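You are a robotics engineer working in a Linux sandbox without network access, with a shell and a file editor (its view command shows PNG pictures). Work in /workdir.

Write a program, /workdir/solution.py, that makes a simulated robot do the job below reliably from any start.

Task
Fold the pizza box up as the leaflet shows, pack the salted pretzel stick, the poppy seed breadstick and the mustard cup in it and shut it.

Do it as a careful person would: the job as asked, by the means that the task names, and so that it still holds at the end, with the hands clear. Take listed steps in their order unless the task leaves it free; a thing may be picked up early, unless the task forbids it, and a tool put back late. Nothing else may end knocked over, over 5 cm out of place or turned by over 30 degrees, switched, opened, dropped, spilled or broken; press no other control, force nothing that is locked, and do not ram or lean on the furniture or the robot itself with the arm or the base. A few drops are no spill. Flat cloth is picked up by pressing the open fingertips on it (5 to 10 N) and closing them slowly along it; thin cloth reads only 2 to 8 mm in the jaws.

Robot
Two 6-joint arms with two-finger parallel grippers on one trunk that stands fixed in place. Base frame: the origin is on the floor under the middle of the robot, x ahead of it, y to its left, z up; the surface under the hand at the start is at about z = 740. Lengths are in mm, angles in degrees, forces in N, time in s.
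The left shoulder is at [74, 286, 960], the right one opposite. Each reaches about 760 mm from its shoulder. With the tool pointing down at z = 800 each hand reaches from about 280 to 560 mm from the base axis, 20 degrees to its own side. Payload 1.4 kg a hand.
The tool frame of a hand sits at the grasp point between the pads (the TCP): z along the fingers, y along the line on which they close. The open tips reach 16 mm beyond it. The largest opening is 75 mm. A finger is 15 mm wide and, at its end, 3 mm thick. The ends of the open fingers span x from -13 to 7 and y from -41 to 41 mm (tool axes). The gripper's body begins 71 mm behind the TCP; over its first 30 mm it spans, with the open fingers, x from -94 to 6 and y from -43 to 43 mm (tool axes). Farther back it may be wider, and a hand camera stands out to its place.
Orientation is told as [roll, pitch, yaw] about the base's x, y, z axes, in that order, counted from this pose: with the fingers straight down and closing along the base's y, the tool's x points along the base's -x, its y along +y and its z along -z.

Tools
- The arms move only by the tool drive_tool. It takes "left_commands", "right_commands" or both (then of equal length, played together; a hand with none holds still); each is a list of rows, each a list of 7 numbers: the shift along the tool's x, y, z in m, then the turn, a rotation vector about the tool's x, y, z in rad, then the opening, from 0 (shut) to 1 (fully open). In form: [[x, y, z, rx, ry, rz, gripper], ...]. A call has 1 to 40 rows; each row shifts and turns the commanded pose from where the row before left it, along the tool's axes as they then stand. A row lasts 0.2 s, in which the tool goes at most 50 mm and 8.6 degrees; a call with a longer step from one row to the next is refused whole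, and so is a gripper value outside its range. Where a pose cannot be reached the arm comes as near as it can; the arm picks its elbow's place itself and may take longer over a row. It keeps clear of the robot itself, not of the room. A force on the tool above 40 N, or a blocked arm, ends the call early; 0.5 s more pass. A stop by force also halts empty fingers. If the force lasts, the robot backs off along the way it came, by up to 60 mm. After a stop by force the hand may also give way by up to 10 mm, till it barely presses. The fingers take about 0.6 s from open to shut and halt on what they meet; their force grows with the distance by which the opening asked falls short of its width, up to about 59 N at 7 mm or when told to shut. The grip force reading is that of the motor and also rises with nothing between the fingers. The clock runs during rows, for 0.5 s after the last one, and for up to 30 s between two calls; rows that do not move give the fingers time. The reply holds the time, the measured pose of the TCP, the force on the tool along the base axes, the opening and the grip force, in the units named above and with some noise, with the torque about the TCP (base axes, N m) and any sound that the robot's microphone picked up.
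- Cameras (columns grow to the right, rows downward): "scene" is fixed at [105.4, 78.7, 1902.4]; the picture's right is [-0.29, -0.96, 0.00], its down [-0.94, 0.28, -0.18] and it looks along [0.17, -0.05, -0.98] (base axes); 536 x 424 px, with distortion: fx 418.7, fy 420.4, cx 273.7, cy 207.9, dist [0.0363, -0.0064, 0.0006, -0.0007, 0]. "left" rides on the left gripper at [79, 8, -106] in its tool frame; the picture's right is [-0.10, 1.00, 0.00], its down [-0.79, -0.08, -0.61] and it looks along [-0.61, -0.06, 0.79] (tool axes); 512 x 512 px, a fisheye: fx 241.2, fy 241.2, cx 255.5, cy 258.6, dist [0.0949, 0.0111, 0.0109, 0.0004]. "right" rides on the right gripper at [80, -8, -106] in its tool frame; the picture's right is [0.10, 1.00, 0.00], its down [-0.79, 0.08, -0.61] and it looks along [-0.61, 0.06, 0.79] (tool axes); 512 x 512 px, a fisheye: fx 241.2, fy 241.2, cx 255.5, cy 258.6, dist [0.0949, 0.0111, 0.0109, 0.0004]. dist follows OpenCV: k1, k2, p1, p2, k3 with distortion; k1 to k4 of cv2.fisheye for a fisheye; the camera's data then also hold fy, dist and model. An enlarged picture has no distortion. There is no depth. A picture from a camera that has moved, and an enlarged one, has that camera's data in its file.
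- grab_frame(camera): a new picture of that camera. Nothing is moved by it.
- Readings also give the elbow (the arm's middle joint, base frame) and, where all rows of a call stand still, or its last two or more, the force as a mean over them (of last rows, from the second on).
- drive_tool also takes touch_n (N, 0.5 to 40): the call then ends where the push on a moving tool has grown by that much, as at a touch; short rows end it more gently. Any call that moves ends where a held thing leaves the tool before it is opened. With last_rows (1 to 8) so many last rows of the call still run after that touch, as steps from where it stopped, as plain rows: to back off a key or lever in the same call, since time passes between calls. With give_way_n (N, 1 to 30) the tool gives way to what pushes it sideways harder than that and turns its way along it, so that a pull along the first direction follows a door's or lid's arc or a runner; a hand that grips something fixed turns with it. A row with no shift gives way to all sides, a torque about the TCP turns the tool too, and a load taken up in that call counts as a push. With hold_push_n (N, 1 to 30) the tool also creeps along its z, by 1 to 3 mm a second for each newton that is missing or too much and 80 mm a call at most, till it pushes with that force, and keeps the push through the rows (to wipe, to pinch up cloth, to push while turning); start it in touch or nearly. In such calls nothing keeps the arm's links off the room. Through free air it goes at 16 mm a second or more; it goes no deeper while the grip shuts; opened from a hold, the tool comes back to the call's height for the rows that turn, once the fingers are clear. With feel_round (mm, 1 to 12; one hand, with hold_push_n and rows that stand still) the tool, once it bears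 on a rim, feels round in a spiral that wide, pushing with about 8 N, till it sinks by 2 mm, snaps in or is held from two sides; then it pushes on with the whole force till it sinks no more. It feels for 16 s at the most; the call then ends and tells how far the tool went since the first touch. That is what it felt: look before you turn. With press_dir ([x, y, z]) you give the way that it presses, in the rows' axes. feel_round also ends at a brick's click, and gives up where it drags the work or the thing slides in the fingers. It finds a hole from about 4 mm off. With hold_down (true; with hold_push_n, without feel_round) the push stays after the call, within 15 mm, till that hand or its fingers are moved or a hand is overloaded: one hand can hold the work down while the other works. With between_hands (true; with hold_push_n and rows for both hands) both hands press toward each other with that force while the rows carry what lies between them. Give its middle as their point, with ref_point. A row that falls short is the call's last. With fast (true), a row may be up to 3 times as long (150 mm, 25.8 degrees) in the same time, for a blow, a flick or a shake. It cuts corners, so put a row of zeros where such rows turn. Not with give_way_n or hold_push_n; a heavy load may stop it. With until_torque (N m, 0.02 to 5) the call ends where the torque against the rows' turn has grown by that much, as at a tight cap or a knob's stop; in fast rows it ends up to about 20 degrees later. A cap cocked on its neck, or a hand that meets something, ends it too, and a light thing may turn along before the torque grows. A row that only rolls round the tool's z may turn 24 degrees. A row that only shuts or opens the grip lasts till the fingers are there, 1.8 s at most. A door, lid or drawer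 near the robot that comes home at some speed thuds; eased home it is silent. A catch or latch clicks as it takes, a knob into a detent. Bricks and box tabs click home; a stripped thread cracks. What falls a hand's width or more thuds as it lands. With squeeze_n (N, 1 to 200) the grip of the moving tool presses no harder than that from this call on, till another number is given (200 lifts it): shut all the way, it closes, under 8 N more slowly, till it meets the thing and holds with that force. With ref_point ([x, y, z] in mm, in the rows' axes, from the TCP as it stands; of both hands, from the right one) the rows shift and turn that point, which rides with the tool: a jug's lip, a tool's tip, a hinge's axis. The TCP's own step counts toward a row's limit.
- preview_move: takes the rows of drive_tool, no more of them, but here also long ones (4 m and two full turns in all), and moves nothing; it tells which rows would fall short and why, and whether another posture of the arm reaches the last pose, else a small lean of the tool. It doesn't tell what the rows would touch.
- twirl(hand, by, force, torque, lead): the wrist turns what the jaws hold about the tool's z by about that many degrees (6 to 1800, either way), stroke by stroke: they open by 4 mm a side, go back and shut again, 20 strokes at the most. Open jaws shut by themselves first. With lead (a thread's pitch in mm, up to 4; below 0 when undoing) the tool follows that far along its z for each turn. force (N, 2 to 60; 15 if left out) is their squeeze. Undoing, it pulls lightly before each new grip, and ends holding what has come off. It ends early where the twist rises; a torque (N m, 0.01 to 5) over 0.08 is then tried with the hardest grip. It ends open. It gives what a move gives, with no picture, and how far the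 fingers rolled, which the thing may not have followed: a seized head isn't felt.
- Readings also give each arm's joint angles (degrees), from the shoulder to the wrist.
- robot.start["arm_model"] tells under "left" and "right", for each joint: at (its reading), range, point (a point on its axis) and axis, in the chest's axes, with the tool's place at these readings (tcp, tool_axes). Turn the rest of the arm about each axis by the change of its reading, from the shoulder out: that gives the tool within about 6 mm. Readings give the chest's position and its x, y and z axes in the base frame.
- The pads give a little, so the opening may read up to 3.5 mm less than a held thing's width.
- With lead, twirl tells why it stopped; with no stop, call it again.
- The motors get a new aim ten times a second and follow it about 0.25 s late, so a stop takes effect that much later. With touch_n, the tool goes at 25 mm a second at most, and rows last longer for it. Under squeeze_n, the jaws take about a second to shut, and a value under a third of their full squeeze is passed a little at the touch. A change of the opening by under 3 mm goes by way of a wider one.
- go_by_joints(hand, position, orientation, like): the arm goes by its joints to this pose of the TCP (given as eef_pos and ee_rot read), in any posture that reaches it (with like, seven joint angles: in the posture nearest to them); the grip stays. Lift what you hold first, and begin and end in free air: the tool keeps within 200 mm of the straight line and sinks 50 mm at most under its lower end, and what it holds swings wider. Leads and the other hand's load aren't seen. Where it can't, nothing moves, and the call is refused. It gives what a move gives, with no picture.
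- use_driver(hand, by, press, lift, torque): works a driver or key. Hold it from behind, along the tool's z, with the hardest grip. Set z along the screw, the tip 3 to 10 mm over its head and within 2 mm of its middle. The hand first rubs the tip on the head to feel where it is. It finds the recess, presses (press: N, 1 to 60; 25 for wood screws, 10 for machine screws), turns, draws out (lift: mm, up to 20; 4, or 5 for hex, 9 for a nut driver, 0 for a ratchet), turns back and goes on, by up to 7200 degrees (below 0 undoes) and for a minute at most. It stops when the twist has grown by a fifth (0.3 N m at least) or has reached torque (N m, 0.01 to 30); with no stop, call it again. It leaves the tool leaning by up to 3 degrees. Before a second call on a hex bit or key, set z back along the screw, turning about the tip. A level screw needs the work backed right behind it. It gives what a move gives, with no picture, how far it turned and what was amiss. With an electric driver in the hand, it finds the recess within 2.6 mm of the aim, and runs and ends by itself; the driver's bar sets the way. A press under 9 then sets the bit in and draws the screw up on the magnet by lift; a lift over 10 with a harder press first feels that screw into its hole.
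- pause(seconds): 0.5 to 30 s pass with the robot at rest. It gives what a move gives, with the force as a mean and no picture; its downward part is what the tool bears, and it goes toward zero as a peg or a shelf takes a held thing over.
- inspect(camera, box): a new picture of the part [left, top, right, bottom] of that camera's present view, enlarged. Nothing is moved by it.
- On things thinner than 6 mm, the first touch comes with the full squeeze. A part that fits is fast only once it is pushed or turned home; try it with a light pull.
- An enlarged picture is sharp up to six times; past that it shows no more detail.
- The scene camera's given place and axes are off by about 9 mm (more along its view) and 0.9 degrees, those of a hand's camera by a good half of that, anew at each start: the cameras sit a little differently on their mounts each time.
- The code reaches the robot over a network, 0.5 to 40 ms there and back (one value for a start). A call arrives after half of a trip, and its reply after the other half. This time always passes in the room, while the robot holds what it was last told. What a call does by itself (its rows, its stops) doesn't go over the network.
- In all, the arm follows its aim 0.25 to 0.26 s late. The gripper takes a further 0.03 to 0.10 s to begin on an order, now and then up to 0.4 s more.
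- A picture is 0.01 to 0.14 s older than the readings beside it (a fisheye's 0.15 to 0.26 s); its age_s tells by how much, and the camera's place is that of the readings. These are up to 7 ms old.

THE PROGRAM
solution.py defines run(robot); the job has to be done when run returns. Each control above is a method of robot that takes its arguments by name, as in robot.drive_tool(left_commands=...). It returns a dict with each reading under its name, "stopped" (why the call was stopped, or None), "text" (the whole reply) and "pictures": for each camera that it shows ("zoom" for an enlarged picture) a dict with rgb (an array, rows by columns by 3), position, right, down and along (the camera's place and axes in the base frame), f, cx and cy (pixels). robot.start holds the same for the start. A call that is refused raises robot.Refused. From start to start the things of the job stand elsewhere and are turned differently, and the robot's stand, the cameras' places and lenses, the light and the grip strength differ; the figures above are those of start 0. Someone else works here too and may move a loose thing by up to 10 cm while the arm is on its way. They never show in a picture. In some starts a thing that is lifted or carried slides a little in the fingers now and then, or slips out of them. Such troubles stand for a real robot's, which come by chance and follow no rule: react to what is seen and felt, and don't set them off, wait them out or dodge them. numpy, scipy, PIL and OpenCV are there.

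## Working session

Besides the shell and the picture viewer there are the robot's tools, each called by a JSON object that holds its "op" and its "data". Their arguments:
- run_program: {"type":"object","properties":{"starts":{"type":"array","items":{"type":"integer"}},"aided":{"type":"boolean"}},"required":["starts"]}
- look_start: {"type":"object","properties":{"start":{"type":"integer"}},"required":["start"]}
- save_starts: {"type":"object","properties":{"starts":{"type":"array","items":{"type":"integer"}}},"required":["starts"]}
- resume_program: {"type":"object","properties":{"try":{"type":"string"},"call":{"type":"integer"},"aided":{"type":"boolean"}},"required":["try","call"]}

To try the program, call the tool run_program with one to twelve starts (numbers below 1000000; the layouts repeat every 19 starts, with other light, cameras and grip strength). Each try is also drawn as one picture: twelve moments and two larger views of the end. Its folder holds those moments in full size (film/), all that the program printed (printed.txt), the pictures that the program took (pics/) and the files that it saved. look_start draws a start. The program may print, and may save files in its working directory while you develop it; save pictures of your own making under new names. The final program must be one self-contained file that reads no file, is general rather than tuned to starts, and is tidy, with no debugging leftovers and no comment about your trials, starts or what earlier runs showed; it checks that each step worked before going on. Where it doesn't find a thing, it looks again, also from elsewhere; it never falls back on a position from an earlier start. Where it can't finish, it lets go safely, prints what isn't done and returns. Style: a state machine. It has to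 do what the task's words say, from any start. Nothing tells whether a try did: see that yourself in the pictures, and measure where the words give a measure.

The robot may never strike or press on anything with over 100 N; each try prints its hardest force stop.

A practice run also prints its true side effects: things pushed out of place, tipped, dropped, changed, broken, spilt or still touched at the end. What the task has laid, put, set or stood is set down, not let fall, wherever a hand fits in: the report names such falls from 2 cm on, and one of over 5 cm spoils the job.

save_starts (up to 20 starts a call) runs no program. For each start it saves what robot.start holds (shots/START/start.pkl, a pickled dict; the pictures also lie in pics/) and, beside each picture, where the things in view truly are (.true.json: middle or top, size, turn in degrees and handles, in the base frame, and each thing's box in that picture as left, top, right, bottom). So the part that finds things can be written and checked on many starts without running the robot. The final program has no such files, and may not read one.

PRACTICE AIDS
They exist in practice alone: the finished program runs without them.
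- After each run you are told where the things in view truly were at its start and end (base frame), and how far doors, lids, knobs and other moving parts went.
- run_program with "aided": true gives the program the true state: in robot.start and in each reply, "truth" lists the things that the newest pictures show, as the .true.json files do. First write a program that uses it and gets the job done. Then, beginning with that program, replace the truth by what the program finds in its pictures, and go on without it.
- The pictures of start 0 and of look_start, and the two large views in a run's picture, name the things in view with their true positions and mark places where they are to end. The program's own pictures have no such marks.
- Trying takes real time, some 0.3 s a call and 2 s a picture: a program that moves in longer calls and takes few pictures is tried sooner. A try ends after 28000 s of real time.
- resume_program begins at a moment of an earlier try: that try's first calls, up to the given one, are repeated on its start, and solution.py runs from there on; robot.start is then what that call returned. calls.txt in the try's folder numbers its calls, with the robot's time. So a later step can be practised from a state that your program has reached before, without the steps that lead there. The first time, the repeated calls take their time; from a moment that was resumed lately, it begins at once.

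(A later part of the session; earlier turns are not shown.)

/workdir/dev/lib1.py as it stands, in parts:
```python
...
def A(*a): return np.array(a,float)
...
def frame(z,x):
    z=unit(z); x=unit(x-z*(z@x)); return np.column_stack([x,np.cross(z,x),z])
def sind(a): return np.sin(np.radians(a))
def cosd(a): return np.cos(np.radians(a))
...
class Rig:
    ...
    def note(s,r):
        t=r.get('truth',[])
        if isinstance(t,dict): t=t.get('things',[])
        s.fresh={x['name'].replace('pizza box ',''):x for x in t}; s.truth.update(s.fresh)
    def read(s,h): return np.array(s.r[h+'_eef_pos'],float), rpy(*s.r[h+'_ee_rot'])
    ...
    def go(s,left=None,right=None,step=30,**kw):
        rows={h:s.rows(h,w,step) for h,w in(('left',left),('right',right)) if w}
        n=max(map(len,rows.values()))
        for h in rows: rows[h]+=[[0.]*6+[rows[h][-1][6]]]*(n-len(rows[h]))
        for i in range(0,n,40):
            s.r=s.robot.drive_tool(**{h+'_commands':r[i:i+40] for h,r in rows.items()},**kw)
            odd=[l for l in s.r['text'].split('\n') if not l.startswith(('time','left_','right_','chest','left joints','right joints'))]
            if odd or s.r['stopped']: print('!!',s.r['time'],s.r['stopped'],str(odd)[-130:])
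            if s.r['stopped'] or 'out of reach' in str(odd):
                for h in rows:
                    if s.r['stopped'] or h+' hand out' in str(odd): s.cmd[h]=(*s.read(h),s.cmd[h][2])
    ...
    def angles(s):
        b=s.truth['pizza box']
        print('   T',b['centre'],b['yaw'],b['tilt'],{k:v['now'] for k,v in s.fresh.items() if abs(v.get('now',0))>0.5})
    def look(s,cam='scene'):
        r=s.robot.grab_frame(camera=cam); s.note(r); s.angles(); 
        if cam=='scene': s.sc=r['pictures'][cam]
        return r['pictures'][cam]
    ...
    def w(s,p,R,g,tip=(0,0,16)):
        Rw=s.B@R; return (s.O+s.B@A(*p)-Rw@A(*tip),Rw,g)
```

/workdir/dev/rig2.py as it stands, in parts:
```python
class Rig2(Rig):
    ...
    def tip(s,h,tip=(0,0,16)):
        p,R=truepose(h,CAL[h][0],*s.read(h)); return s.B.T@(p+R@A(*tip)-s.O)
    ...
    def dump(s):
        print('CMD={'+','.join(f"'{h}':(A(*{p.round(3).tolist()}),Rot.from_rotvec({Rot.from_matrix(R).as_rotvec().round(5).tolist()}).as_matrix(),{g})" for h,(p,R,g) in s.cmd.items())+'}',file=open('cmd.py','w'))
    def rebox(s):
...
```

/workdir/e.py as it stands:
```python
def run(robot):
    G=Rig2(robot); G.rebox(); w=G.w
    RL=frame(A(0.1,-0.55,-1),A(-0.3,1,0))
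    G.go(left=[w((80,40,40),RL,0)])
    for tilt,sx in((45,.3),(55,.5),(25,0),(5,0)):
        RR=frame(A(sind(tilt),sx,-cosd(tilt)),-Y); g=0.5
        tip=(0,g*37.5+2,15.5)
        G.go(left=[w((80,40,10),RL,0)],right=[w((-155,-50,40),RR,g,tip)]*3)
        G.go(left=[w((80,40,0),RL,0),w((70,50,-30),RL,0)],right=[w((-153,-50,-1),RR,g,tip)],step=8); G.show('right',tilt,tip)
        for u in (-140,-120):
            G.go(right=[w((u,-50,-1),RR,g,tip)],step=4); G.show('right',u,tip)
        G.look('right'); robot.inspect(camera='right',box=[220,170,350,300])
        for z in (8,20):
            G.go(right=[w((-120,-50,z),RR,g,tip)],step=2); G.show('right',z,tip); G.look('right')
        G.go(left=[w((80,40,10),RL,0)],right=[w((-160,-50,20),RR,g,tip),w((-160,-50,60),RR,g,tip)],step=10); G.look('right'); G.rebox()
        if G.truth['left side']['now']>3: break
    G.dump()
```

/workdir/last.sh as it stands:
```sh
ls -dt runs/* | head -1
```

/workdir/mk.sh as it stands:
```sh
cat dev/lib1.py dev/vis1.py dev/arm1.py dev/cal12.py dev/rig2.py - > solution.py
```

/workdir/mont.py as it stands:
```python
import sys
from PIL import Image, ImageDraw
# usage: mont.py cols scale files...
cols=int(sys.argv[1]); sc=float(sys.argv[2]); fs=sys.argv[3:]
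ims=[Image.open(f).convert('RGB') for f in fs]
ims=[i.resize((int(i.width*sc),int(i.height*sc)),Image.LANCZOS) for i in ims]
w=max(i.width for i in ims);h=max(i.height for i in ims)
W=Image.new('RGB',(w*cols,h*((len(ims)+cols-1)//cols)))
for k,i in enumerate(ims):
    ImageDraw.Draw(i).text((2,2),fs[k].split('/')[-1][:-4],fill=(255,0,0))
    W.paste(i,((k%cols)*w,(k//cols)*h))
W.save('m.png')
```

{"op": "run_program", "data": {"starts": [12], "aided": true}}

```text
start 12: the program ran to its end; ended at 18 s after 17 calls; force stops 0; side effects: none; picture: runs/011_start12/film.png
truly, at the start (base frame, mm): pizza box middle [417.0, -61.0, 741.0], turned 6.0 degrees; salted pretzel stick middle [316.0, -386.0, 766.0], turned 55.0 degrees; pizza box inside top [417.0, -59.0, 743.0], turned 6.0 degrees; poppy seed breadstick middle [372.0, -429.0, 766.0], turned 50.0 degrees; mustard cup middle [230.0, 421.0, 755.0], turned 170.0 degrees; pizza box left front ear middle [309.0, -200.0, 741.0], turned to -0.0 degrees (shut 90.0, open 0.0); pizza box inner wall middle [436.0, -245.0, 741.0], turned to 0.0 degrees (shut 90.0, open 0.0); pizza box wall top middle [433.0, -217.0, 741.0], turned to -0.0 degrees (shut 90.0, open 0.0); pizza box front wall middle [430.0, -188.0, 741.0], turned to -0.0 degrees (shut 90.0, open 0.0); white serving board middle [344.0, -408.0, 746.0], turned -37.0 degrees; pizza box lid flap middle [381.0, 304.0, 741.0], turned to 0.0 degrees (shut 90.0, open 0.0); pizza box left side middle [296.0, -73.0, 741.0], turned to 0.0 degrees (shut 90.0, open 0.0); pizza box left lid wing middle [281.0, 179.0, 741.0], turned to 0.0 degrees (shut 90.0, open 0.0); pizza box right front ear middle [551.0, -176.0, 741.0], turned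 to -0.0 degrees (shut 90.0, open 0.0); pizza box lid middle [393.0, 187.0, 741.0], turned to 0.0 degrees (shut 90.0, open 0.0); pizza box left back ear middle [283.0, 53.0, 741.0], turned to 0.0 degrees (shut 90.0, open 0.0)
truly, at the end (base frame, mm): pizza box middle [419.0, -61.0, 741.0], turned 6.0 degrees; salted pretzel stick middle [316.0, -386.0, 766.0], turned 55.0 degrees; pizza box inside top [418.0, -59.0, 743.0], turned 6.0 degrees; poppy seed breadstick middle [372.0, -429.0, 766.0], turned 50.0 degrees; mustard cup middle [230.0, 421.0, 755.0], turned 170.0 degrees; pizza box left side middle [297.0, -73.0, 742.0], turned to 0.0 degrees (shut 90.0, open 0.0); pizza box left back ear middle [285.0, 54.0, 742.0], turned to 0.1 degrees (shut 90.0, open 0.0); pizza box left front ear middle [310.0, -199.0, 742.0], turned to 0.1 degrees (shut 90.0, open 0.0); pizza box back wall middle [406.0, 66.0, 741.0], turned to 0.0 degrees (shut 90.0, open 0.0); pizza box front wall middle [431.0, -187.0, 742.0], turned to 0.0 degrees (shut 90.0, open 0.0); pizza box wall top middle [434.0, -216.0, 742.0], turned to -0.0 degrees (shut 90.0, open 0.0); pizza box inner wall middle [437.0, -244.0, 742.0], turned to -0.0 degrees (shut 90.0, open 0.0); pizza box right side middle [540.0, -48.0, 742.0], turned to 0.2 degrees (shut 90.0, open 0.0); pizza box left lid wing middle [282.0, 180.0, 742.0], turned to 0.0 degrees (shut 90.0, open 0.0); pizza box lid flap middle [382.0, 304.0, 741.0], turned to 0.0 degrees (shut 90.0, open 0.0); pizza box right back ear middle [528.0, 78.0, 742.0], turned to 0.6 degrees (shut 90.0, open 0.0)
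truly, parts that move: pizza box left front ear turns from 90 (shut) to 0 (open) degrees: -0 at the start, -0 to 0.1 on the way, 0.1 at the end; pizza box inner wall turns from 90 (shut) to 0 (open) degrees: 0 at the start, 0 to 0 on the way, -0 at the end; pizza box wall top turns from 90 (shut) to 0 (open) degrees: -0 at the start, -0 to -0 on the way, -0 at the end; pizza box front wall turns from 90 (shut) to 0 (open) degrees: -0 at the start, -0 to 0.1 on the way, 0 at the end; pizza box lid flap turns from 90 (shut) to 0 (open) degrees: 0 at the start, 0 to 0 on the way, 0 at the end; pizza box left side turns from 90 (shut) to 0 (open) degrees: 0 at the start, 0 to 9.1 on the way, 0 at the end; pizza box left lid wing turns from 90 (shut) to 0 (open) degrees: 0 at the start, 0 to 0 on the way, 0 at the end; pizza box right front ear turns from 90 (shut) to 0 (open) degrees: -0 at the start, -0 to -0 on the way, -0 at the end
down in [-76.    0.6   4.7] out [-150.8    1.1   -0.7] F [-2.4, -2.5, 3.9] 75.0 0.0
press in [-75.4   0.7   0.9] out [-149.9    0.8   -0.6] F [-7.9, -2.9, 18.6] 74.5 0.2
sq in [-75.8   0.6   0.6] out [-146.9    0.7   -0.7] F [-6.1, -1.6, 16.9] 71.2 9.4
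   T [417.0, -61.0, 741.0] 6.0 0 {'left side': 0.6}
6 in [-78.1   0.7   1.3] out [-145.1    1.     7.4] F [-6.5, -2.0, 14.6] 67.3 6.0
   T [418.0, -61.0, 741.0] 6.0 0 {'left side': 9.1, 'right back ear': 0.6}
12 in [-80.8   1.4   1.2] out [-140.9    2.    13.9] F [-5.0, -1.6, 15.8] 61.4 0.1
   T [420.0, -61.0, 741.0] 6.0 0 {'right back ear': 0.6}
20 in [-81.6   1.5   1.7] out [-135.     2.4   22.2] F [-1.9, 0.0, 12.5] 57.2 0.0
   T [419.0, -61.0, 741.0] 6.0 0 {'right back ear': 0.6}
b in [-82.3   1.2   1.7] out [-131.5    1.8    2.4] F [-3.3, 0.5, 12.1] 49.2 0.1
   T [419.0, -61.0, 741.0] 6.0 0 {'right back ear': 0.6}
c in [-88.5   2.    1.5] out [-114.     2.2    1.4] F [-3.8, -1.3, 12.6] 25.5 2.6
   T [419.0, -61.0, 741.0] 6.0 0 {'right back ear': 0.6}
up in [-63.8   0.8  67.2] out [-138.5    0.7   67.6] F [-2.5, -3.8, -1.9] 74.7 0.1
   T [419.0, -61.0, 741.0] 6.0 0 {'right back ear': 0.6}
```

```bash
cd /workdir
sh mk.sh <<'E'
def run(robot):
    G=Rig2(robot); G.rebox(); w=G.w
    h='right'
    def P(z,tilt,wd,u=-75):
        return w((u,0,z),frame(A(-sind(tilt),0,-cosd(tilt)),-Y),wd/75,(0,-wd/2,15.5))
    def show(t):
        wd=G.r[h+'_grip_width']; print(t,'in',G.tip(h,(0,-wd/2,15.5)),'out',G.tip(h,(0,wd/2,15.5)),'F',G.r[h+'_ft_force'],wd,G.r[h+'_grasp_force'])
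    for depth,extra,dth in((-50,0.1,6),(-50,0.3,8),(-55,0.05,3)):
        G.go(right=[P(30,-4,75)]*2)
        G.go(right=[P(0,-4,75),P(-25,0,75)],step=8)
        G.go(right=[P(-35,0,71),P(depth,1,68),P(depth,1,68)]); show('sq')
        W=[]
        for th in np.arange(dth,37,dth):
            x,z=21+51.5*cosd(th),51.5*sind(th); W.append(P(depth,np.degrees(np.arctan2(z,x))+1,np.hypot(x,z)-4.5-extra*th))
        G.go(right=W); show(th); G.look(h)
        ok=G.truth['left side']['now']>15
        if ok:
            for th in (45,55,65,75):
                x,z=21+51.5*cosd(th),51.5*sind(th); G.go(right=[P(depth,np.degrees(np.arctan2(z,x))+1,np.hypot(x,z)-4.5-extra*th)]); show(th); G.look(h)
        t=np.degrees(np.arctan2(z,x))
        G.go(right=[P(0,t,75),P(70,t,75),P(70,0,75)],step=12); G.look(h); G.rebox()
        if ok: break
    G.dump()
E
```

```text
(no output)
```

{"op": "run_program", "data": {"starts": [12], "aided": true}}

```text
start 12: the program ran to its end; ended at 33 s after 21 calls; force stops 1, the hardest at 40 N; side effects: none; picture: runs/012_start12/film.png
truly, at the start (base frame, mm): pizza box middle [417.0, -61.0, 741.0], turned 6.0 degrees; salted pretzel stick middle [316.0, -386.0, 766.0], turned 55.0 degrees; pizza box inside top [417.0, -59.0, 743.0], turned 6.0 degrees; poppy seed breadstick middle [372.0, -429.0, 766.0], turned 50.0 degrees; mustard cup middle [230.0, 421.0, 755.0], turned 170.0 degrees; pizza box left front ear middle [309.0, -200.0, 741.0], turned to -0.0 degrees (shut 90.0, open 0.0); pizza box inner wall middle [436.0, -245.0, 741.0], turned to 0.0 degrees (shut 90.0, open 0.0); pizza box wall top middle [433.0, -217.0, 741.0], turned to -0.0 degrees (shut 90.0, open 0.0); pizza box front wall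 middle [430.0, -188.0, 741.0], turned to -0.0 degrees (shut 90.0, open 0.0); white serving board middle [344.0, -408.0, 746.0], turned -37.0 degrees; pizza box lid flap middle [381.0, 304.0, 741.0], turned to 0.0 degrees (shut 90.0, open 0.0); pizza box left side middle [296.0, -73.0, 741.0], turned to 0.0 degrees (shut 90.0, open 0.0); pizza box left lid wing middle [281.0, 179.0, 741.0], turned to 0.0 degrees (shut 90.0, open 0.0); pizza box right front ear middle [551.0, -176.0, 741.0], turned to -0.0 degrees (shut 90.0, open 0.0); pizza box lid middle [393.0, 187.0, 741.0], turned to 0.0 degrees (shut 90.0, open 0.0); pizza box left back ear middle [283.0, 53.0, 741.0], turned to 0.0 degrees (shut 90.0, open 0.0)
truly, at the end (base frame, mm): pizza box middle [421.0, -60.0, 741.0], turned 6.0 degrees; salted pretzel stick middle [316.0, -386.0, 766.0], turned 55.0 degrees; pizza box inside top [421.0, -59.0, 743.0], turned 6.0 degrees; poppy seed breadstick middle [372.0, -429.0, 766.0], turned 50.0 degrees; mustard cup middle [230.0, 421.0, 755.0], turned 170.0 degrees; pizza box left side middle [299.0, -72.0, 742.0], turned to 1.5 degrees (shut 90.0, open 0.0); pizza box left front ear middle [312.0, -199.0, 742.0], turned to 0.5 degrees (shut 90.0, open 0.0); pizza box left back ear middle [287.0, 54.0, 742.0], turned to 0.3 degrees (shut 90.0, open 0.0); pizza box front wall middle [433.0, -187.0, 742.0], turned to 0.3 degrees (shut 90.0, open 0.0); pizza box back wall middle [408.0, 66.0, 742.0], turned to 0.0 degrees (shut 90.0, open 0.0); pizza box wall top middle [436.0, -216.0, 742.0], turned to -0.0 degrees (shut 90.0, open 0.0); pizza box inner wall middle [439.0, -244.0, 742.0], turned to -0.0 degrees (shut 90.0, open 0.0); pizza box right side middle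 [542.0, -48.0, 742.0], turned to 0.0 degrees (shut 90.0, open 0.0); pizza box left lid wing middle [284.0, 180.0, 742.0], turned to 0.0 degrees (shut 90.0, open 0.0); pizza box lid flap middle [385.0, 305.0, 741.0], turned to 0.0 degrees (shut 90.0, open 0.0); pizza box right front ear middle [555.0, -175.0, 742.0], turned to 0.1 degrees (shut 90.0, open 0.0)
truly, parts that move: pizza box left front ear turns from 90 (shut) to 0 (open) degrees: -0 at the start, -0 to 0.5 on the way, 0.5 at the end; pizza box inner wall turns from 90 (shut) to 0 (open) degrees: 0 at the start, 0 to 0 on the way, -0 at the end; pizza box wall top turns from 90 (shut) to 0 (open) degrees: -0 at the start, -0 to -0 on the way, -0 at the end; pizza box front wall turns from 90 (shut) to 0 (open) degrees: -0 at the start, -0 to 0.3 on the way, 0.3 at the end; pizza box lid flap turns from 90 (shut) to 0 (open) degrees: 0 at the start, 0 to 0 on the way, 0 at the end; pizza box left side turns from 90 (shut) to 0 (open) degrees: 0 at the start, -0.1 to 2.8 on the way, 1.5 at the end; pizza box left lid wing turns from 90 (shut) to 0 (open) degrees: 0 at the start, 0 to 0 on the way, 0 at the end; pizza box right front ear turns from 90 (shut) to 0 (open) degrees: -0 at the start, -0 to 0.1 on the way, 0.1 at the end
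sq in [-75.4   0.9   0.2] out [-146.1    1.     0.6] F [-10.2, -2.8, 29.1] 70.7 10.7
36 in [-76.3   1.4   1.3] out [-130.5    3.1   29.2] F [2.2, 2.4, 18.5] 61.0 0.1
   T [418.0, -61.0, 741.0] 6.0 0 {'left side': 1.4}
   T [418.0, -61.0, 741.0] 6.0 0 {'left side': 1.4}
!! 16.6 stopped in row 2 (right hand): the force on the tool passed its limit at 40 N (the readings are from after the stop); the commanded pose is now the measured one he force on the tool passed its limit at 40 N (the readings are from after the stop); the commanded pose is now the measured one']
sq in [-78.5  -0.4   3.1] out [-146.3   -0.4    1.8] F [-0.2, 0.9, 1.0] 67.8 0.0
!! 18.1 None ['stops so far: 1, the hardest at 40 N']
32 in [-78.4   1.7   1. ] out [-129.1    2.9   24. ] F [-2.8, 0.3, 18.2] 55.7 0.0
   T [421.0, -60.0, 741.0] 6.0 0 {'left side': 2.8}
!! 21.5 None ['stops so far: 1, the hardest at 40 N']
   T [421.0, -60.0, 741.0] 6.0 0 {'left side': 2.8}
!! 22.7 None ['stops so far: 1, the hardest at 40 N']
!! 24.7 None ['stops so far: 1, the hardest at 40 N']
!! 25.8 None ['stops so far: 1, the hardest at 40 N']
sq in [-77.6   1.4  -3.3] out [-144.7    1.8   -2.5] F [-9.2, -3.2, 32.3] 67.1 0.0
!! 29.3 None ['stops so far: 1, the hardest at 40 N']
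36 in [-75.9   3.3   0.8] out [-131.3    4.8   29.6] F [-1.8, 1.2, 21.0] 62.5 0.0
   T [421.0, -60.0, 741.0] 6.0 0 {'left side': 1.5}
!! 32.9 None ['stops so far: 1, the hardest at 40 N']
   T [421.0, -60.0, 741.0] 6.0 0 {'left side': 1.5}
```

```bash
cd /workdir; sed -i "s/'left joints','right joints'/'left joints','right joints','stops so'/" dev/lib1.py; sh mk.sh <<'E'
def run(robot):
    G=Rig2(robot); G.rebox(); w=G.w
    h='right'
    def P(z,tilt,wd,u=-76,g=None):
        return w((u,0,z),frame(A(-sind(tilt),0,-cosd(tilt)),-Y),wd/75 if g is None else g,(0,-wd/2,15.5))
    def show(t):
        wd=G.r[h+'_grip_width']; G.note(robot.inspect(camera=h,box=[270,190,350,270])); print(t,'in',G.tip(h,(0,-wd/2,15.5))[::2],'out',G.tip(h,(0,wd/2,15.5))[::2],'F',G.r[h+'_ft_force'][::2],wd,G.r[h+'_grasp_force'],G.fresh.get('left side',{}).get('now'))
    for depth,sq in((-40,12),(-40,20)):
        G.go(right=[P(30,-5,75)]*2)
        G.go(right=[P(0,-5,75),P(-20,-4,75)],step=8); show('dn')
        G.go(right=[P(depth,-4,72,g=0)]*6,squeeze_n=sq,step=5); show('sq')
        for th in (0,5,10,15,20,27,35,45,55,65):
            x,z=20+51.5*cosd(th),51.5*sind(th); G.go(right=[P(depth,np.degrees(np.arctan2(z,x)),np.hypot(x,z),g=0)]); show(th)
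            if G.r[h+'_grip_width']<40: break
        t=np.degrees(np.arctan2(z,x))
        G.go(right=[P(0,t,75),P(70,t,75),P(70,0,75)],step=12); G.look(h); G.rebox()
        if G.truth['left side']['now']>6: break
    G.dump()
E
```

```text
(no output)
```

{"op": "run_program", "data": {"starts": [12], "aided": true}}

```text
start 12: the program ran to its end; ended at 37 s after 48 calls; force stops 0; side effects: snack box left side is still touched; picture: runs/013_start12/film.png
truly, at the start (base frame, mm): pizza box middle [417.0, -61.0, 741.0], turned 6.0 degrees; salted pretzel stick middle [316.0, -386.0, 766.0], turned 55.0 degrees; pizza box inside top [417.0, -59.0, 743.0], turned 6.0 degrees; poppy seed breadstick middle [372.0, -429.0, 766.0], turned 50.0 degrees; mustard cup middle [230.0, 421.0, 755.0], turned 170.0 degrees; pizza box left front ear middle [309.0, -200.0, 741.0], turned to -0.0 degrees (shut 90.0, open 0.0); pizza box inner wall middle [436.0, -245.0, 741.0], turned to 0.0 degrees (shut 90.0, open 0.0); pizza box wall top middle [433.0, -217.0, 741.0], turned to -0.0 degrees (shut 90.0, open 0.0); pizza box front wall middle [430.0, -188.0, 741.0], turned to -0.0 degrees (shut 90.0, open 0.0); white serving board middle [344.0, -408.0, 746.0], turned -37.0 degrees; pizza box lid flap middle [381.0, 304.0, 741.0], turned to 0.0 degrees (shut 90.0, open 0.0); pizza box left side middle [296.0, -73.0, 741.0], turned to 0.0 degrees (shut 90.0, open 0.0); pizza box left lid wing middle [281.0, 179.0, 741.0], turned to 0.0 degrees (shut 90.0, open 0.0); pizza box right front ear middle [551.0, -176.0, 741.0], turned to -0.0 degrees (shut 90.0, open 0.0); pizza box lid middle [393.0, 187.0, 741.0], turned to 0.0 degrees (shut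 90.0, open 0.0); pizza box left back ear middle [283.0, 53.0, 741.0], turned to 0.0 degrees (shut 90.0, open 0.0)
truly, at the end (base frame, mm): pizza box middle [418.0, -61.0, 741.0], turned 4.0 degrees; salted pretzel stick middle [316.0, -386.0, 766.0], turned 55.0 degrees; pizza box inside top [418.0, -59.0, 743.0], turned 4.0 degrees; poppy seed breadstick middle [372.0, -429.0, 766.0], turned 50.0 degrees; mustard cup middle [230.0, 421.0, 755.0], turned 170.0 degrees; pizza box left side middle [306.0, -68.0, 761.0], turned to 51.0 degrees (shut 90.0, open 0.0); pizza box left back ear middle [298.0, 58.0, 761.0], turned to 0.1 degrees (shut 90.0, open 0.0); pizza box left front ear middle [314.0, -195.0, 761.0], turned to 0.0 degrees (shut 90.0, open 0.0); pizza box back wall middle [410.0, 66.0, 741.0], turned to 0.1 degrees (shut 90.0, open 0.0); pizza box front wall middle [427.0, -188.0, 742.0], turned to 0.2 degrees (shut 90.0, open 0.0); pizza box wall top middle [428.0, -216.0, 742.0], turned to -0.0 degrees (shut 90.0, open 0.0); pizza box inner wall middle [430.0, -245.0, 742.0], turned to -0.0 degrees (shut 90.0, open 0.0); pizza box right side middle [540.0, -53.0, 742.0], turned to 0.0 degrees (shut 90.0, open 0.0); pizza box left lid wing middle [290.0, 184.0, 742.0], turned to 0.0 degrees (shut 90.0, open 0.0); pizza box right back ear middle [532.0, 74.0, 742.0], turned to 0.0 degrees (shut 90.0, open 0.0); pizza box right front ear middle [548.0, -180.0, 742.0], turned to -0.0 degrees (shut 90.0, open 0.0)
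truly, parts that move: pizza box left front ear turns from 90 (shut) to 0 (open) degrees: -0 at the start, -0 to -0 on the way, 0 at the end; pizza box inner wall turns from 90 (shut) to 0 (open) degrees: 0 at the start, 0 to 0 on the way, -0 at the end; pizza box wall top turns from 90 (shut) to 0 (open) degrees: -0 at the start, -0 to -0 on the way, -0 at the end; pizza box front wall turns from 90 (shut) to 0 (open) degrees: -0 at the start, -0 to 0.2 on the way, 0.2 at the end; pizza box lid flap turns from 90 (shut) to 0 (open) degrees: 0 at the start, 0 to 0 on the way, 0 at the end; pizza box left side turns from 90 (shut) to 0 (open) degrees: 0 at the start, 0 to 51 on the way, 51 at the end; pizza box left lid wing turns from 90 (shut) to 0 (open) degrees: 0 at the start, 0 to 0 on the way, 0 at the end; pizza box right front ear turns from 90 (shut) to 0 (open) degrees: -0 at the start, -0 to -0 on the way, -0 at the end
dn in [-74.4   4.4] out [-149.2   -1.4] F [-2.6, 15.4] 75.0 0.0 0.0
sq in [-88.2   0.8] out [-148.1   -2. ] F [-6.2, 28.4] 59.9 9.6 0.0
0 in [-88.5   0.3] out [-148.2    0.1] F [-9.9, 24.5] 59.7 8.6 2.4
5 in [-88.5   0.2] out [-147.9    3.6] F [-10.1, 22.6] 59.5 7.4 6.8
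10 in [-88.3   0.6] out [-147.     7.7] F [-7.6, 21.7] 59.1 13.3 11.2
15 in [-88.1   0.9] out [-146.   12.] F [-7.0, 20.3] 58.9 12.4 15.7
20 in [-87.8   1. ] out [-144.4   16.1] F [-5.4, 17.8] 58.5 10.5 20.8
27 in [-89.9   1.6] out [-129.1   15.5] F [4.0, 15.7] 41.6 0.1 6.0
35 in [-93.4   2. ] out [-112.6   10.9] F [-3.4, 13.8] 21.1 0.0 6.0
   T [412.0, -62.0, 741.0] 5.0 0 {'left side': 6.0}
dn in [-75.3   3.9] out [-150.1   -1.4] F [-1.3, 15.2] 75.0 0.1 6.0
sq in [-91.5   0.3] out [-147.6   -2.1] F [-8.2, 29.8] 56.2 17.2 6.1
0 in [-91.8   0. ] out [-147.8    0.4] F [-9.9, 25.2] 56.0 16.8 9.2
5 in [-91.7   0.6] out [-147.1    4.4] F [-8.6, 23.8] 55.5 17.5 13.5
10 in [-91.7   0.6] out [-146.5    7.8] F [-7.7, 20.1] 55.3 16.2 17.6
15 in [-97.6   0.9] out [-145.1   11.3] F [-7.6, 20.8] 48.6 18.5 21.6
20 in [-98.4   1.2] out [-143.9   14.3] F [-4.9, 18.0] 47.3 16.3 25.2
27 in [-98.1   1.3] out [-142.1   18.6] F [-6.2, 15.6] 47.3 16.2 30.6
35 in [-97.5   1.9] out [-139.3   23.7] F [-3.0, 15.6] 47.1 19.8 36.9
45 in [-98.7   4.4] out [-134.4   30.3] F [3.2, 11.5] 44.1 18.1 46.2
UNREACH right [322.5 -66.8 735.2] [38.7 76.9 49.7 90.  19.8 68.3] 491.07684519341643
55 in [-93.3   6.2] out [-125.5   33.9] F [-14.7, 15.3] 42.6 15.8 51.0
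UNREACH right [330.3 -64.2 735.8] [ 37.3  96.6  13.8 114.4  22.1  72.4] 522.8300630167406
!! 35.7 None ch, approached as far as the arm can: row 1 (row 1: joint 4 at its end (1 is at the shoulder); short by 10.0 mm and 8.0 degrees)']
65 in [-93.1   5.9] out [-125.3   33.7] F [-14.7, 17.1] 42.6 16.3 51.0
UNREACH right [323.4 -67.3 780.9] [ 37.5  84.6  28.3 111.8  22.2  72.2] 512.0619654468974
UNREACH right [323.7 -67.9 850.9] [ 37.4  79.7  22.4 122.7  22.1  72.3] 514.7327607011191
!! 36.5 None ach, approached as far as the arm can: row 1 (row 1: joint 4 at its end (1 is at the shoulder); short by 6.0 mm and 4.0 degrees)']
   T [418.0, -61.0, 741.0] 4.0 0 {'left side': 51.0}
```

```bash
cd /workdir; d=$(sh last.sh); python3 mont.py 7 0.55 $(ls $d/pics/*zoom.png | sed -n '2p;4p;6p;7p;10,19p')
```

```text
(no output)
```

View /workdir/m.png

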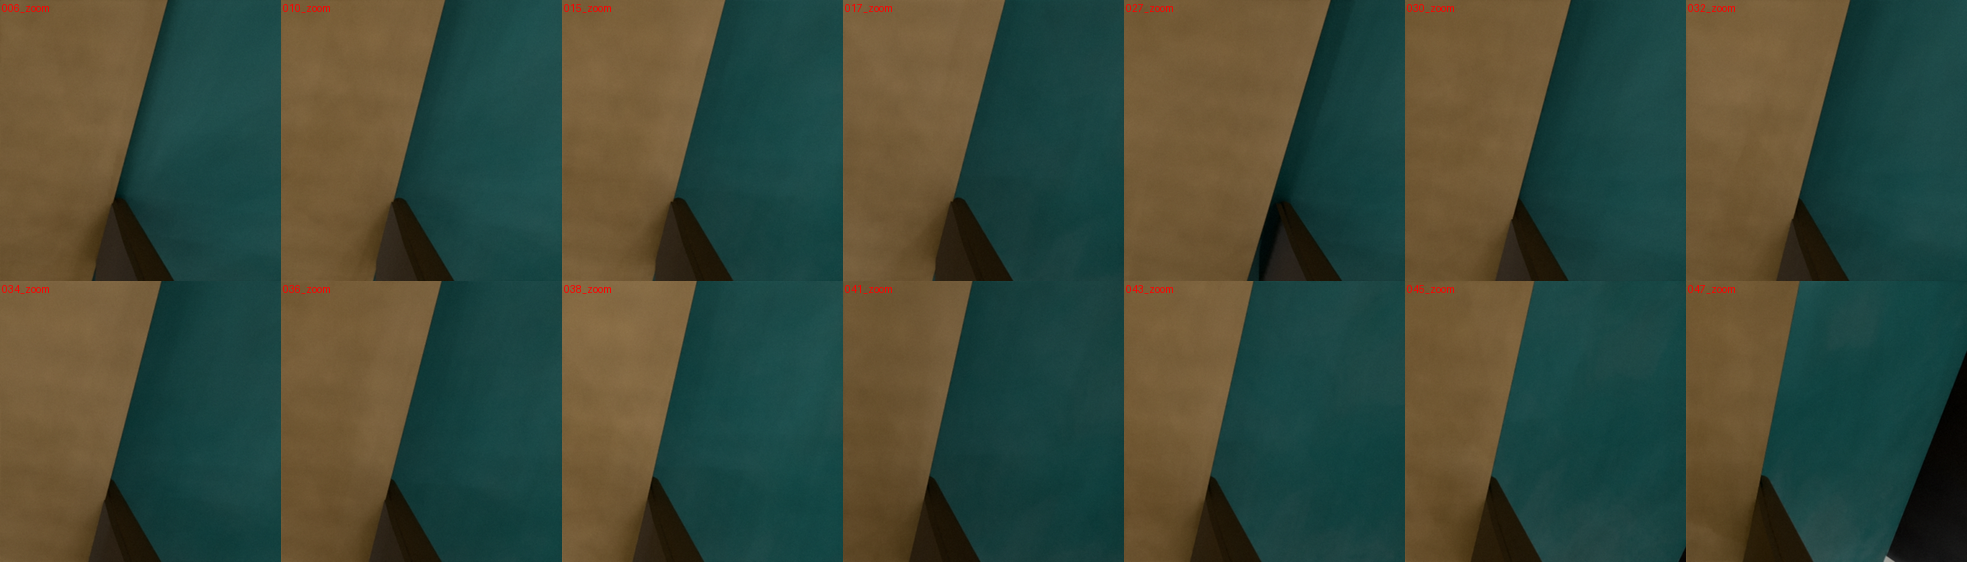

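```bash
cd /workdir
sh mk.sh <<'E'
def run(robot):
    G=Rig2(robot); G.rebox(); w=G.w
    h='right'
    def P(z,tilt,wd,u=-76,g=None):
        return w((u,0,z),frame(A(-sind(tilt),0,-cosd(tilt)),-Y),wd/75 if g is None else g,(0,-wd/2,15.5))
    def Q(th,r,wd,off=0,lean=0):
        d=A(-cosd(th),0,sind(th)); n=A(sind(th),0,cosd(th))
        return w(A(-96.5,0,1.5)+d*r+n*off,frame(-d*cosd(lean)+Y*sind(lean),-Y),wd/75,(0,0,15.5))
    def show(t):
        wd=G.r[h+'_grip_width']; print(t,'in',G.tip(h,(0,-wd/2,15.5))[::2],'out',G.tip(h,(0,wd/2,15.5))[::2],'F',G.r[h+'_ft_force'][::2],wd,G.r[h+'_grasp_force'],end=''); G.look(h)
    depth=-40
    G.go(right=[P(30,-5,75)]*2)
    G.go(right=[P(0,-5,75),P(-35,-4,75)],step=8)
    G.go(right=[P(depth,-4,72),P(depth,-4,70),P(depth,-4,70,g=68/75),P(depth,-3,70,g=66/75)],squeeze_n=20,step=5); show('sq')
    for th in (0,10,20,30,40):
        x,z=18+51.5*cosd(th),51.5*sind(th); t=np.degrees(np.arctan2(z,x)); G.go(right=[P(depth,t,np.hypot(x,z),g=(np.hypot(x,z)-8)/75)]); show(th)
    G.go(right=[P(0,t,75),P(0,t,75),P(50,t,75),P(60,0,75)],step=12); show('rel'); G.rebox()
    G.go(right=[Q(65,70,75,-3),Q(65,26,75,-8)],step=12); show('fork')
    G.go(right=[Q(65,26,40,-4),Q(65,26,20,-2),Q(65,26,0),Q(65,26,0),Q(65,26,0)],step=2); show('shut')
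    G.go(right=[Q(65,26,50)]*3); show('open'); G.rebox()
    prev=50
    for th in (90,110,130,150):
        lean=0 if th<=90 else 35
        G.go(right=[Q(max(65,prev),22,50,0,lean),Q(max(65,prev),22,0,0,lean)]+[Q(max(65,prev),22,0,0,lean)]*3)
        G.go(right=[Q(a,22,0,0,lean) for a in np.linspace(max(65,prev),th,8)]); show(th)
        G.go(right=[Q(a,22,0,0,lean) for a in np.linspace(th,th-15,3)]+[Q(th-25,22,45,0,lean)]*3); show('open'); G.rebox(); prev=G.truth['left side']['now']
        robot.pause(seconds=20); G.look(h)
E
```

```text
(no output)
```

{"op": "run_program", "data": {"starts": [12], "aided": true}}

```text
start 12: the program ran to its end; ended at 141 s after 50 calls; force stops 0; side effects: none; picture: runs/014_start12/film.png
truly, at the start (base frame, mm): pizza box middle [417.0, -61.0, 741.0], turned 6.0 degrees; salted pretzel stick middle [316.0, -386.0, 766.0], turned 55.0 degrees; pizza box inside top [417.0, -59.0, 743.0], turned 6.0 degrees; poppy seed breadstick middle [372.0, -429.0, 766.0], turned 50.0 degrees; mustard cup middle [230.0, 421.0, 755.0], turned 170.0 degrees; pizza box left front ear middle [309.0, -200.0, 741.0], turned to -0.0 degrees (shut 90.0, open 0.0); pizza box inner wall middle [436.0, -245.0, 741.0], turned to 0.0 degrees (shut 90.0, open 0.0); pizza box wall top middle [433.0, -217.0, 741.0], turned to -0.0 degrees (shut 90.0, open 0.0); pizza box front wall middle [430.0, -188.0, 741.0], turned to -0.0 degrees (shut 90.0, open 0.0); white serving board middle [344.0, -408.0, 746.0], turned -37.0 degrees; pizza box lid flap middle [381.0, 304.0, 741.0], turned to 0.0 degrees (shut 90.0, open 0.0); pizza box left side middle [296.0, -73.0, 741.0], turned to 0.0 degrees (shut 90.0, open 0.0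); pizza box left lid wing middle [281.0, 179.0, 741.0], turned to 0.0 degrees (shut 90.0, open 0.0); pizza box right front ear middle [551.0, -176.0, 741.0], turned to -0.0 degrees (shut 90.0, open 0.0); pizza box lid middle [393.0, 187.0, 741.0], turned to 0.0 degrees (shut 90.0, open 0.0); pizza box left back ear middle [283.0, 53.0, 741.0], turned to 0.0 degrees (shut 90.0, open 0.0)
truly, at the end (base frame, mm): pizza box middle [418.0, -61.0, 741.0], turned 6.0 degrees; salted pretzel stick middle [316.0, -386.0, 766.0], turned 55.0 degrees; pizza box inside top [418.0, -59.0, 743.0], turned 6.0 degrees; poppy seed breadstick middle [372.0, -429.0, 766.0], turned 50.0 degrees; mustard cup middle [230.0, 421.0, 755.0], turned 170.0 degrees; pizza box left side middle [296.0, -73.0, 743.0], turned to 4.4 degrees (shut 90.0, open 0.0); pizza box left front ear middle [309.0, -200.0, 744.0], turned to 0.2 degrees (shut 90.0, open 0.0); pizza box front wall middle [430.0, -188.0, 742.0], turned to 0.2 degrees (shut 90.0, open 0.0); pizza box left back ear middle [284.0, 53.0, 744.0], turned to 0.3 degrees (shut 90.0, open 0.0); pizza box back wall middle [405.0, 66.0, 742.0], turned to 0.1 degrees (shut 90.0, open 0.0); pizza box wall top middle [433.0, -216.0, 742.0], turned to 0.0 degrees (shut 90.0, open 0.0); pizza box inner wall middle [436.0, -245.0, 742.0], turned to -0.0 degrees (shut 90.0, open 0.0); pizza box right side middle [539.0, -49.0, 742.0], turned to 0.0 degrees (shut 90.0, open 0.0); pizza box right front ear middle [552.0, -176.0, 742.0], turned to 0.0 degrees (shut 90.0, open 0.0); pizza box right back ear middle [527.0, 77.0, 742.0], turned to 0.2 degrees (shut 90.0, open 0.0); pizza box left lid wing middle [281.0, 179.0, 742.0], turned to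 0.1 degrees (shut 90.0, open 0.0)
truly, parts that move: pizza box left front ear turns from 90 (shut) to 0 (open) degrees: -0 at the start, -0 to 0.2 on the way, 0.2 at the end; pizza box inner wall turns from 90 (shut) to 0 (open) degrees: 0 at the start, 0 to 0 on the way, -0 at the end; pizza box wall top turns from 90 (shut) to 0 (open) degrees: -0 at the start, -0 to -0 on the way, 0 at the end; pizza box front wall turns from 90 (shut) to 0 (open) degrees: -0 at the start, -0 to 0.2 on the way, 0.2 at the end; pizza box lid flap turns from 90 (shut) to 0 (open) degrees: 0 at the start, 0 to 0 on the way, 0 at the end; pizza box left side turns from 90 (shut) to 0 (open) degrees: 0 at the start, 0 to 22.1 on the way, 4.4 at the end; pizza box left lid wing turns from 90 (shut) to 0 (open) degrees: 0 at the start, 0 to 0.1 on the way, 0.1 at the end; pizza box right front ear turns from 90 (shut) to 0 (open) degrees: -0 at the start, -0 to -0 on the way, 0 at the end
eft side': 11.6}
20 in [-82.3   1. ] out [-143.8   17.1] F [-6.2, 18.1] 63.6 11.7   T [417.0, -61.0, 741.0] 6.0 0 {'left side': 22.1}
30 in [-83.9   1.3] out [-138.4   24.3] F [-2.7, 15.9] 59.1 0.1   T [418.0, -61.0, 741.0] 6.0 0 {'left side': 4.5}
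40 in [-83.8   1.6] out [-133.3   31.3] F [-0.3, 13.2] 57.8 0.0   T [418.0, -61.0, 741.0] 6.0 0 {'left side': 4.5}
rel in [-75.6  58.1] out [-150.6   58.9] F [3.0, -0.9] 75.0 0.0   T [418.0, -61.0, 741.0] 6.0 0 {'left side': 4.5}
fork in [-81.2  37.7] out [-149.2    6.2] F [-2.6, 2.3] 75.0 0.0   T [418.0, -61.0, 741.0] 6.0 0 {'left side': 4.5}
shut in [-88.4  34.3] out [-127.2   16. ] F [-2.0, 1.9] 42.9 0.1   T [418.0, -61.0, 741.0] 6.0 0 {'left side': 4.5}
open in [-85.1  35.9] out [-130.4   14.6] F [-0.3, 0.4] 50.0 0.0   T [418.0, -61.0, 741.0] 6.0 0 {'left side': 4.5}
90 in [-96.5  24.7] out [-96.5  24.7] F [-0.4, 0.3] 0.0 28.7   T [418.0, -61.0, 741.0] 6.0 0 {'left side': 4.5}
open in [-85.6  29. ] out [-126.4   10.5] F [2.5, -1.1] 44.8 0.1   T [418.0, -61.0, 741.0] 6.0 0 {'left side': 4.5}
   T [418.0, -61.0, 741.0] 6.0 0 {'left side': 4.5}
110 in [-90.6  23.3] out [-90.6  23.3] F [-6.9, 2.1] 0.0 38.6   T [418.0, -61.0, 741.0] 6.0 0 {'left side': 4.4}
open in [-75.9  24.3] out [-121.1   20.5] F [1.5, -1.4] 45.4 0.0   T [418.0, -61.0, 741.0] 6.0 0 {'left side': 4.4}
   T [418.0, -61.0, 741.0] 6.0 0 {'left side': 4.4}
130 in [-82.8  18.7] out [-82.8  18.7] F [-4.9, 0.5] 0.0 25.6   T [418.0, -61.0, 741.0] 6.0 0 {'left side': 4.4}
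open in [-69.  16.] out [-112.    27.7] F [3.5, -0.8] 44.6 0.2   T [418.0, -61.0, 741.0] 6.0 0 {'left side': 4.4}
   T [418.0, -61.0, 741.0] 6.0 0 {'left side': 4.4}
UNREACH right [354.3 -71.2 759.2] [ 23.1  98.1  13.8 120.9  48.   81.9] 523.0590409171408
!! 119.3 None h, approached as far as the arm can: row 14 (row 14: joint 4 at its end (1 is at the shoulder); short by 5.0 mm and 6.0 degrees)']
150 in [-80.5  16.2] out [-80.5  16.2] F [-9.2, 2.7] 0.0 38.6   T [418.0, -61.0, 741.0] 6.0 0 {'left side': 4.4}
UNREACH right [354.3 -71.2 759.2] [ 23.1  98.1  13.8 120.9  48.   81.9] 523.0590409171408
UNREACH right [348.8 -72.8 763. ] [23.6 78.6 47.4 97.3 46.9 78.9] 494.1266244788915
!! 120.1 None ach, approached as far as the arm can: row 1 (row 1: joint 4 at its end (1 is at the shoulder); short by 5.0 mm and 6.0 degrees)']
open in [-80.4  16.3] out [-80.4  16.3] F [-3.6, 0.7] 0.0 38.3   T [418.0, -61.0, 741.0] 6.0 0 {'left side': 4.4}
   T [418.0, -61.0, 741.0] 6.0 0 {'left side': 4.4}
```

```bash
cd /workdir; python3 - <<'E'
s=open('solution.py').read(); s=s[s.index('def run'):]
a=s.index("    G.go(right=[P(0,-5,75)"); b=s.index("    G.go(right=[P(0,t,75),P(0,t,75)")
s=s[:a]+'''    for top in (21,46):
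        G.go(right=[P(0,-5,75),P(-35,-4,75)],step=8)
        G.go(right=[P(depth,-4,72),P(depth,-4,70),P(depth,-4,70,g=68/75),P(depth,-3,70,g=66/75)],squeeze_n=20,step=5)
        W=[]
        for th in np.linspace(0,top,top//4):
            x,z=18+51.5*cosd(th),51.5*sind(th); t=np.degrees(np.arctan2(z,x)); W.append(P(depth,t,np.hypot(x,z),g=(np.hypot(x,z)-8)/75))
        G.go(right=W); show(th)
        if top<30: G.go(right=[P(-5,t,75),P(0,t,75)]); G.look(h)
'''+s[b:]
s=s.replace("(90,110,130,150)","(90,110,130,140)").replace("        robot.pause(seconds=20); G.look(h)","    robot.pause(seconds=30); G.look(h); G.dump()").replace("Q(65,26,0)],step=2)","Q(65,26,0)],step=2,squeeze_n=200)")
open('e.py','w').write(s)
s=open('dev/lib1.py').read()
s=s.replace("print('   T',b['centre'],b['yaw'],b['tilt'],{k:v['now'] for k,v in s.fresh.items() if abs(v.get('now',0))>0.5})","print(' T',*map(int,b['centre']+[b['yaw'],b['tilt']]),*[''.join(x[0] for x in k.split()).replace('bw','back').replace('fw','front')+'='+str(v['now']) for k,v in sorted(s.fresh.items()) if abs(v.get('now',0))>1.5])")
open('dev/lib1.py','w').write(s)
E
sh mk.sh < e.py
```

```text
(no output)
```

{"op": "run_program", "data": {"starts": [12], "aided": true}}

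```text
start 12: the program ran to its end; ended at 86 s after 41 calls; force stops 0; side effects: none; picture: runs/015_start12/film.png
truly, at the start (base frame, mm): pizza box middle [417.0, -61.0, 741.0], turned 6.0 degrees; salted pretzel stick middle [316.0, -386.0, 766.0], turned 55.0 degrees; pizza box inside top [417.0, -59.0, 743.0], turned 6.0 degrees; poppy seed breadstick middle [372.0, -429.0, 766.0], turned 50.0 degrees; mustard cup middle [230.0, 421.0, 755.0], turned 170.0 degrees; pizza box left front ear middle [309.0, -200.0, 741.0], turned to -0.0 degrees (shut 90.0, open 0.0); pizza box inner wall middle [436.0, -245.0, 741.0], turned to 0.0 degrees (shut 90.0, open 0.0); pizza box wall top middle [433.0, -217.0, 741.0], turned to -0.0 degrees (shut 90.0, open 0.0); pizza box front wall middle [430.0, -188.0, 741.0], turned to -0.0 degrees (shut 90.0, open 0.0); white serving board middle [344.0, -408.0, 746.0], turned -37.0 degrees; pizza box lid flap middle [381.0, 304.0, 741.0], turned to 0.0 degrees (shut 90.0, open 0.0); pizza box left side middle [296.0, -73.0, 741.0], turned to 0.0 degrees (shut 90.0, open 0.0); pizza box left lid wing middle [281.0, 179.0, 741.0], turned to 0.0 degrees (shut 90.0, open 0.0); pizza box right front ear middle [551.0, -176.0, 741.0], turned to -0.0 degrees (shut 90.0, open 0.0); pizza box lid middle [393.0, 187.0, 741.0], turned to 0.0 degrees (shut 90.0, open 0.0); pizza box left back ear middle [283.0, 53.0, 741.0], turned to 0.0 degrees (shut 90.0, open 0.0)
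truly, at the end (base frame, mm): pizza box middle [423.0, -60.0, 741.0], turned 7.0 degrees; salted pretzel stick middle [316.0, -386.0, 766.0], turned 55.0 degrees; pizza box inside top [423.0, -58.0, 743.0], turned 7.0 degrees; poppy seed breadstick middle [372.0, -429.0, 766.0], turned 50.0 degrees; mustard cup middle [230.0, 421.0, 755.0], turned 170.0 degrees; pizza box left side middle [302.0, -74.0, 747.0], turned to 12.4 degrees (shut 90.0, open 0.0); pizza box left front ear middle [317.0, -200.0, 747.0], turned to 0.0 degrees (shut 90.0, open 0.0); pizza box front wall middle [438.0, -186.0, 742.0], turned to 0.0 degrees (shut 90.0, open 0.0); pizza box left back ear middle [288.0, 52.0, 747.0], turned to 0.3 degrees (shut 90.0, open 0.0); pizza box back wall middle [408.0, 67.0, 741.0], turned to 0.0 degrees (shut 90.0, open 0.0); pizza box wall top middle [441.0, -215.0, 742.0], turned to 0.0 degrees (shut 90.0, open 0.0); pizza box inner wall middle [445.0, -243.0, 742.0], turned to -0.0 degrees (shut 90.0, open 0.0); pizza box right side middle [544.0, -45.0, 742.0], turned to 0.0 degrees (shut 90.0, open 0.0); pizza box right front ear middle [559.0, -172.0, 742.0], turned to 0.0 degrees (shut 90.0, open 0.0); pizza box right back ear middle [529.0, 81.0, 742.0], turned to 0.2 degrees (shut 90.0, open 0.0); pizza box left lid wing middle [282.0, 178.0, 742.0], turned to 0.0 degrees (shut 90.0, open 0.0)
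truly, parts that move: pizza box left front ear turns from 90 (shut) to 0 (open) degrees: -0 at the start, -0 to -0 on the way, 0 at the end; pizza box inner wall turns from 90 (shut) to 0 (open) degrees: 0 at the start, 0 to 0 on the way, -0 at the end; pizza box wall top turns from 90 (shut) to 0 (open) degrees: -0 at the start, -0 to -0 on the way, 0 at the end; pizza box front wall turns from 90 (shut) to 0 (open) degrees: -0 at the start, -0 to -0 on the way, 0 at the end; pizza box lid flap turns from 90 (shut) to 0 (open) degrees: 0 at the start, 0 to 0 on the way, 0 at the end; pizza box left side turns from 90 (shut) to 0 (open) degrees: 0 at the start, 0 to 22.6 on the way, 12.4 at the end; pizza box left lid wing turns from 90 (shut) to 0 (open) degrees: 0 at the start, 0 to 0 on the way, 0 at the end; pizza box right front ear turns from 90 (shut) to 0 (open) degrees: -0 at the start, -0 to -0 on the way, 0 at the end
21.0 in [-81.5   1.1] out [-142.8   17.7] F [-5.8, 18.0] 63.5 11.5 T 417 -61 741 6 0 ls=22.6
 T 416 -61 741 6 0 ls=4.6
46.0 in [-86.7   1.9] out [-132.7   35.9] F [-2.2, 12.5] 57.2 0.1 T 413 -62 741 6 0 ls=15.8
UNREACH right [321.6 -67.7 826.2] [39.7 59.5 59.5 91.8 17.4 66. ] 475.59948694166224
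!! 20.0 None ach, approached as far as the arm can: row 9 (row 9: joint 4 at its end (1 is at the shoulder); short by 9.0 mm and 0.0 degrees)']
rel in [-78.8  26.5] out [-140.1   69.1] F [6.0, -2.5] 74.7 0.1 T 413 -62 741 6 0 ls=15.8
fork in [-79.5  43.3] out [-147.    11.1] F [-1.1, 3.0] 74.7 0.1 T 413 -62 741 6 0 ls=15.8
shut in [-106.7   28.8] out [-106.7   28.8] F [-0.7, -0.2] 0.0 38.6 T 423 -60 742 7 0 ls=15.9
open in [-83.5  40.2] out [-129.    18.3] F [-0.6, 0.0] 50.4 0.1 T 423 -60 742 7 0 ls=15.9
90 in [-94.5  29.4] out [-94.5  29.4] F [-3.3, 0.1] 0.0 38.4 T 423 -60 742 7 0 ls=15.9
open in [-83.   33.4] out [-124.    14.3] F [1.8, -0.8] 45.2 0.2 T 423 -60 742 7 0 ls=15.9
110 in [-89.3  27.2] out [-89.3  27.2] F [-5.5, 0.4] 0.0 38.6 T 423 -60 741 7 0 ls=12.6
open in [-73.3  28.4] out [-118.2   24.5] F [2.1, -0.5] 45.0 0.0 T 423 -60 741 7 0 ls=12.6
130 in [-81.4  23. ] out [-81.4  23. ] F [-6.5, 1.4] 0.0 34.0 T 423 -60 741 7 0 ls=12.4
open in [-67.   19.6] out [-110.1   31. ] F [3.0, -0.5] 44.6 0.0 T 423 -60 741 7 0 ls=12.4
UNREACH right [353.5 -73.  764.1] [23.8 77.3 48.1 95.8 45.8 79.2] 493.17237631937473
!! 55.0 None h, approached as far as the arm can: row 15 (row 15: joint 4 at its end (1 is at the shoulder); short by 2.0 mm and 4.0 degrees)']
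140 in [-79.5  21.6] out [-79.5  21.6] F [8.2, -2.1] 0.0 37.2 T 423 -60 741 7 0 ls=12.4
UNREACH right [353.5 -73.  764.1] [23.8 77.3 48.1 95.8 45.8 79.2] 493.17237631937473
!! 55.8 None ach, approached as far as the arm can: row 1 (row 1: joint 4 at its end (1 is at the shoulder); short by 5.0 mm and 4.0 degrees)']
open in [-80.4  20.9] out [-80.4  20.9] F [6.5, -0.2] 0.0 37.1 T 423 -60 741 7 0 ls=12.4
 T 423 -60 741 7 0 ls=12.4
```

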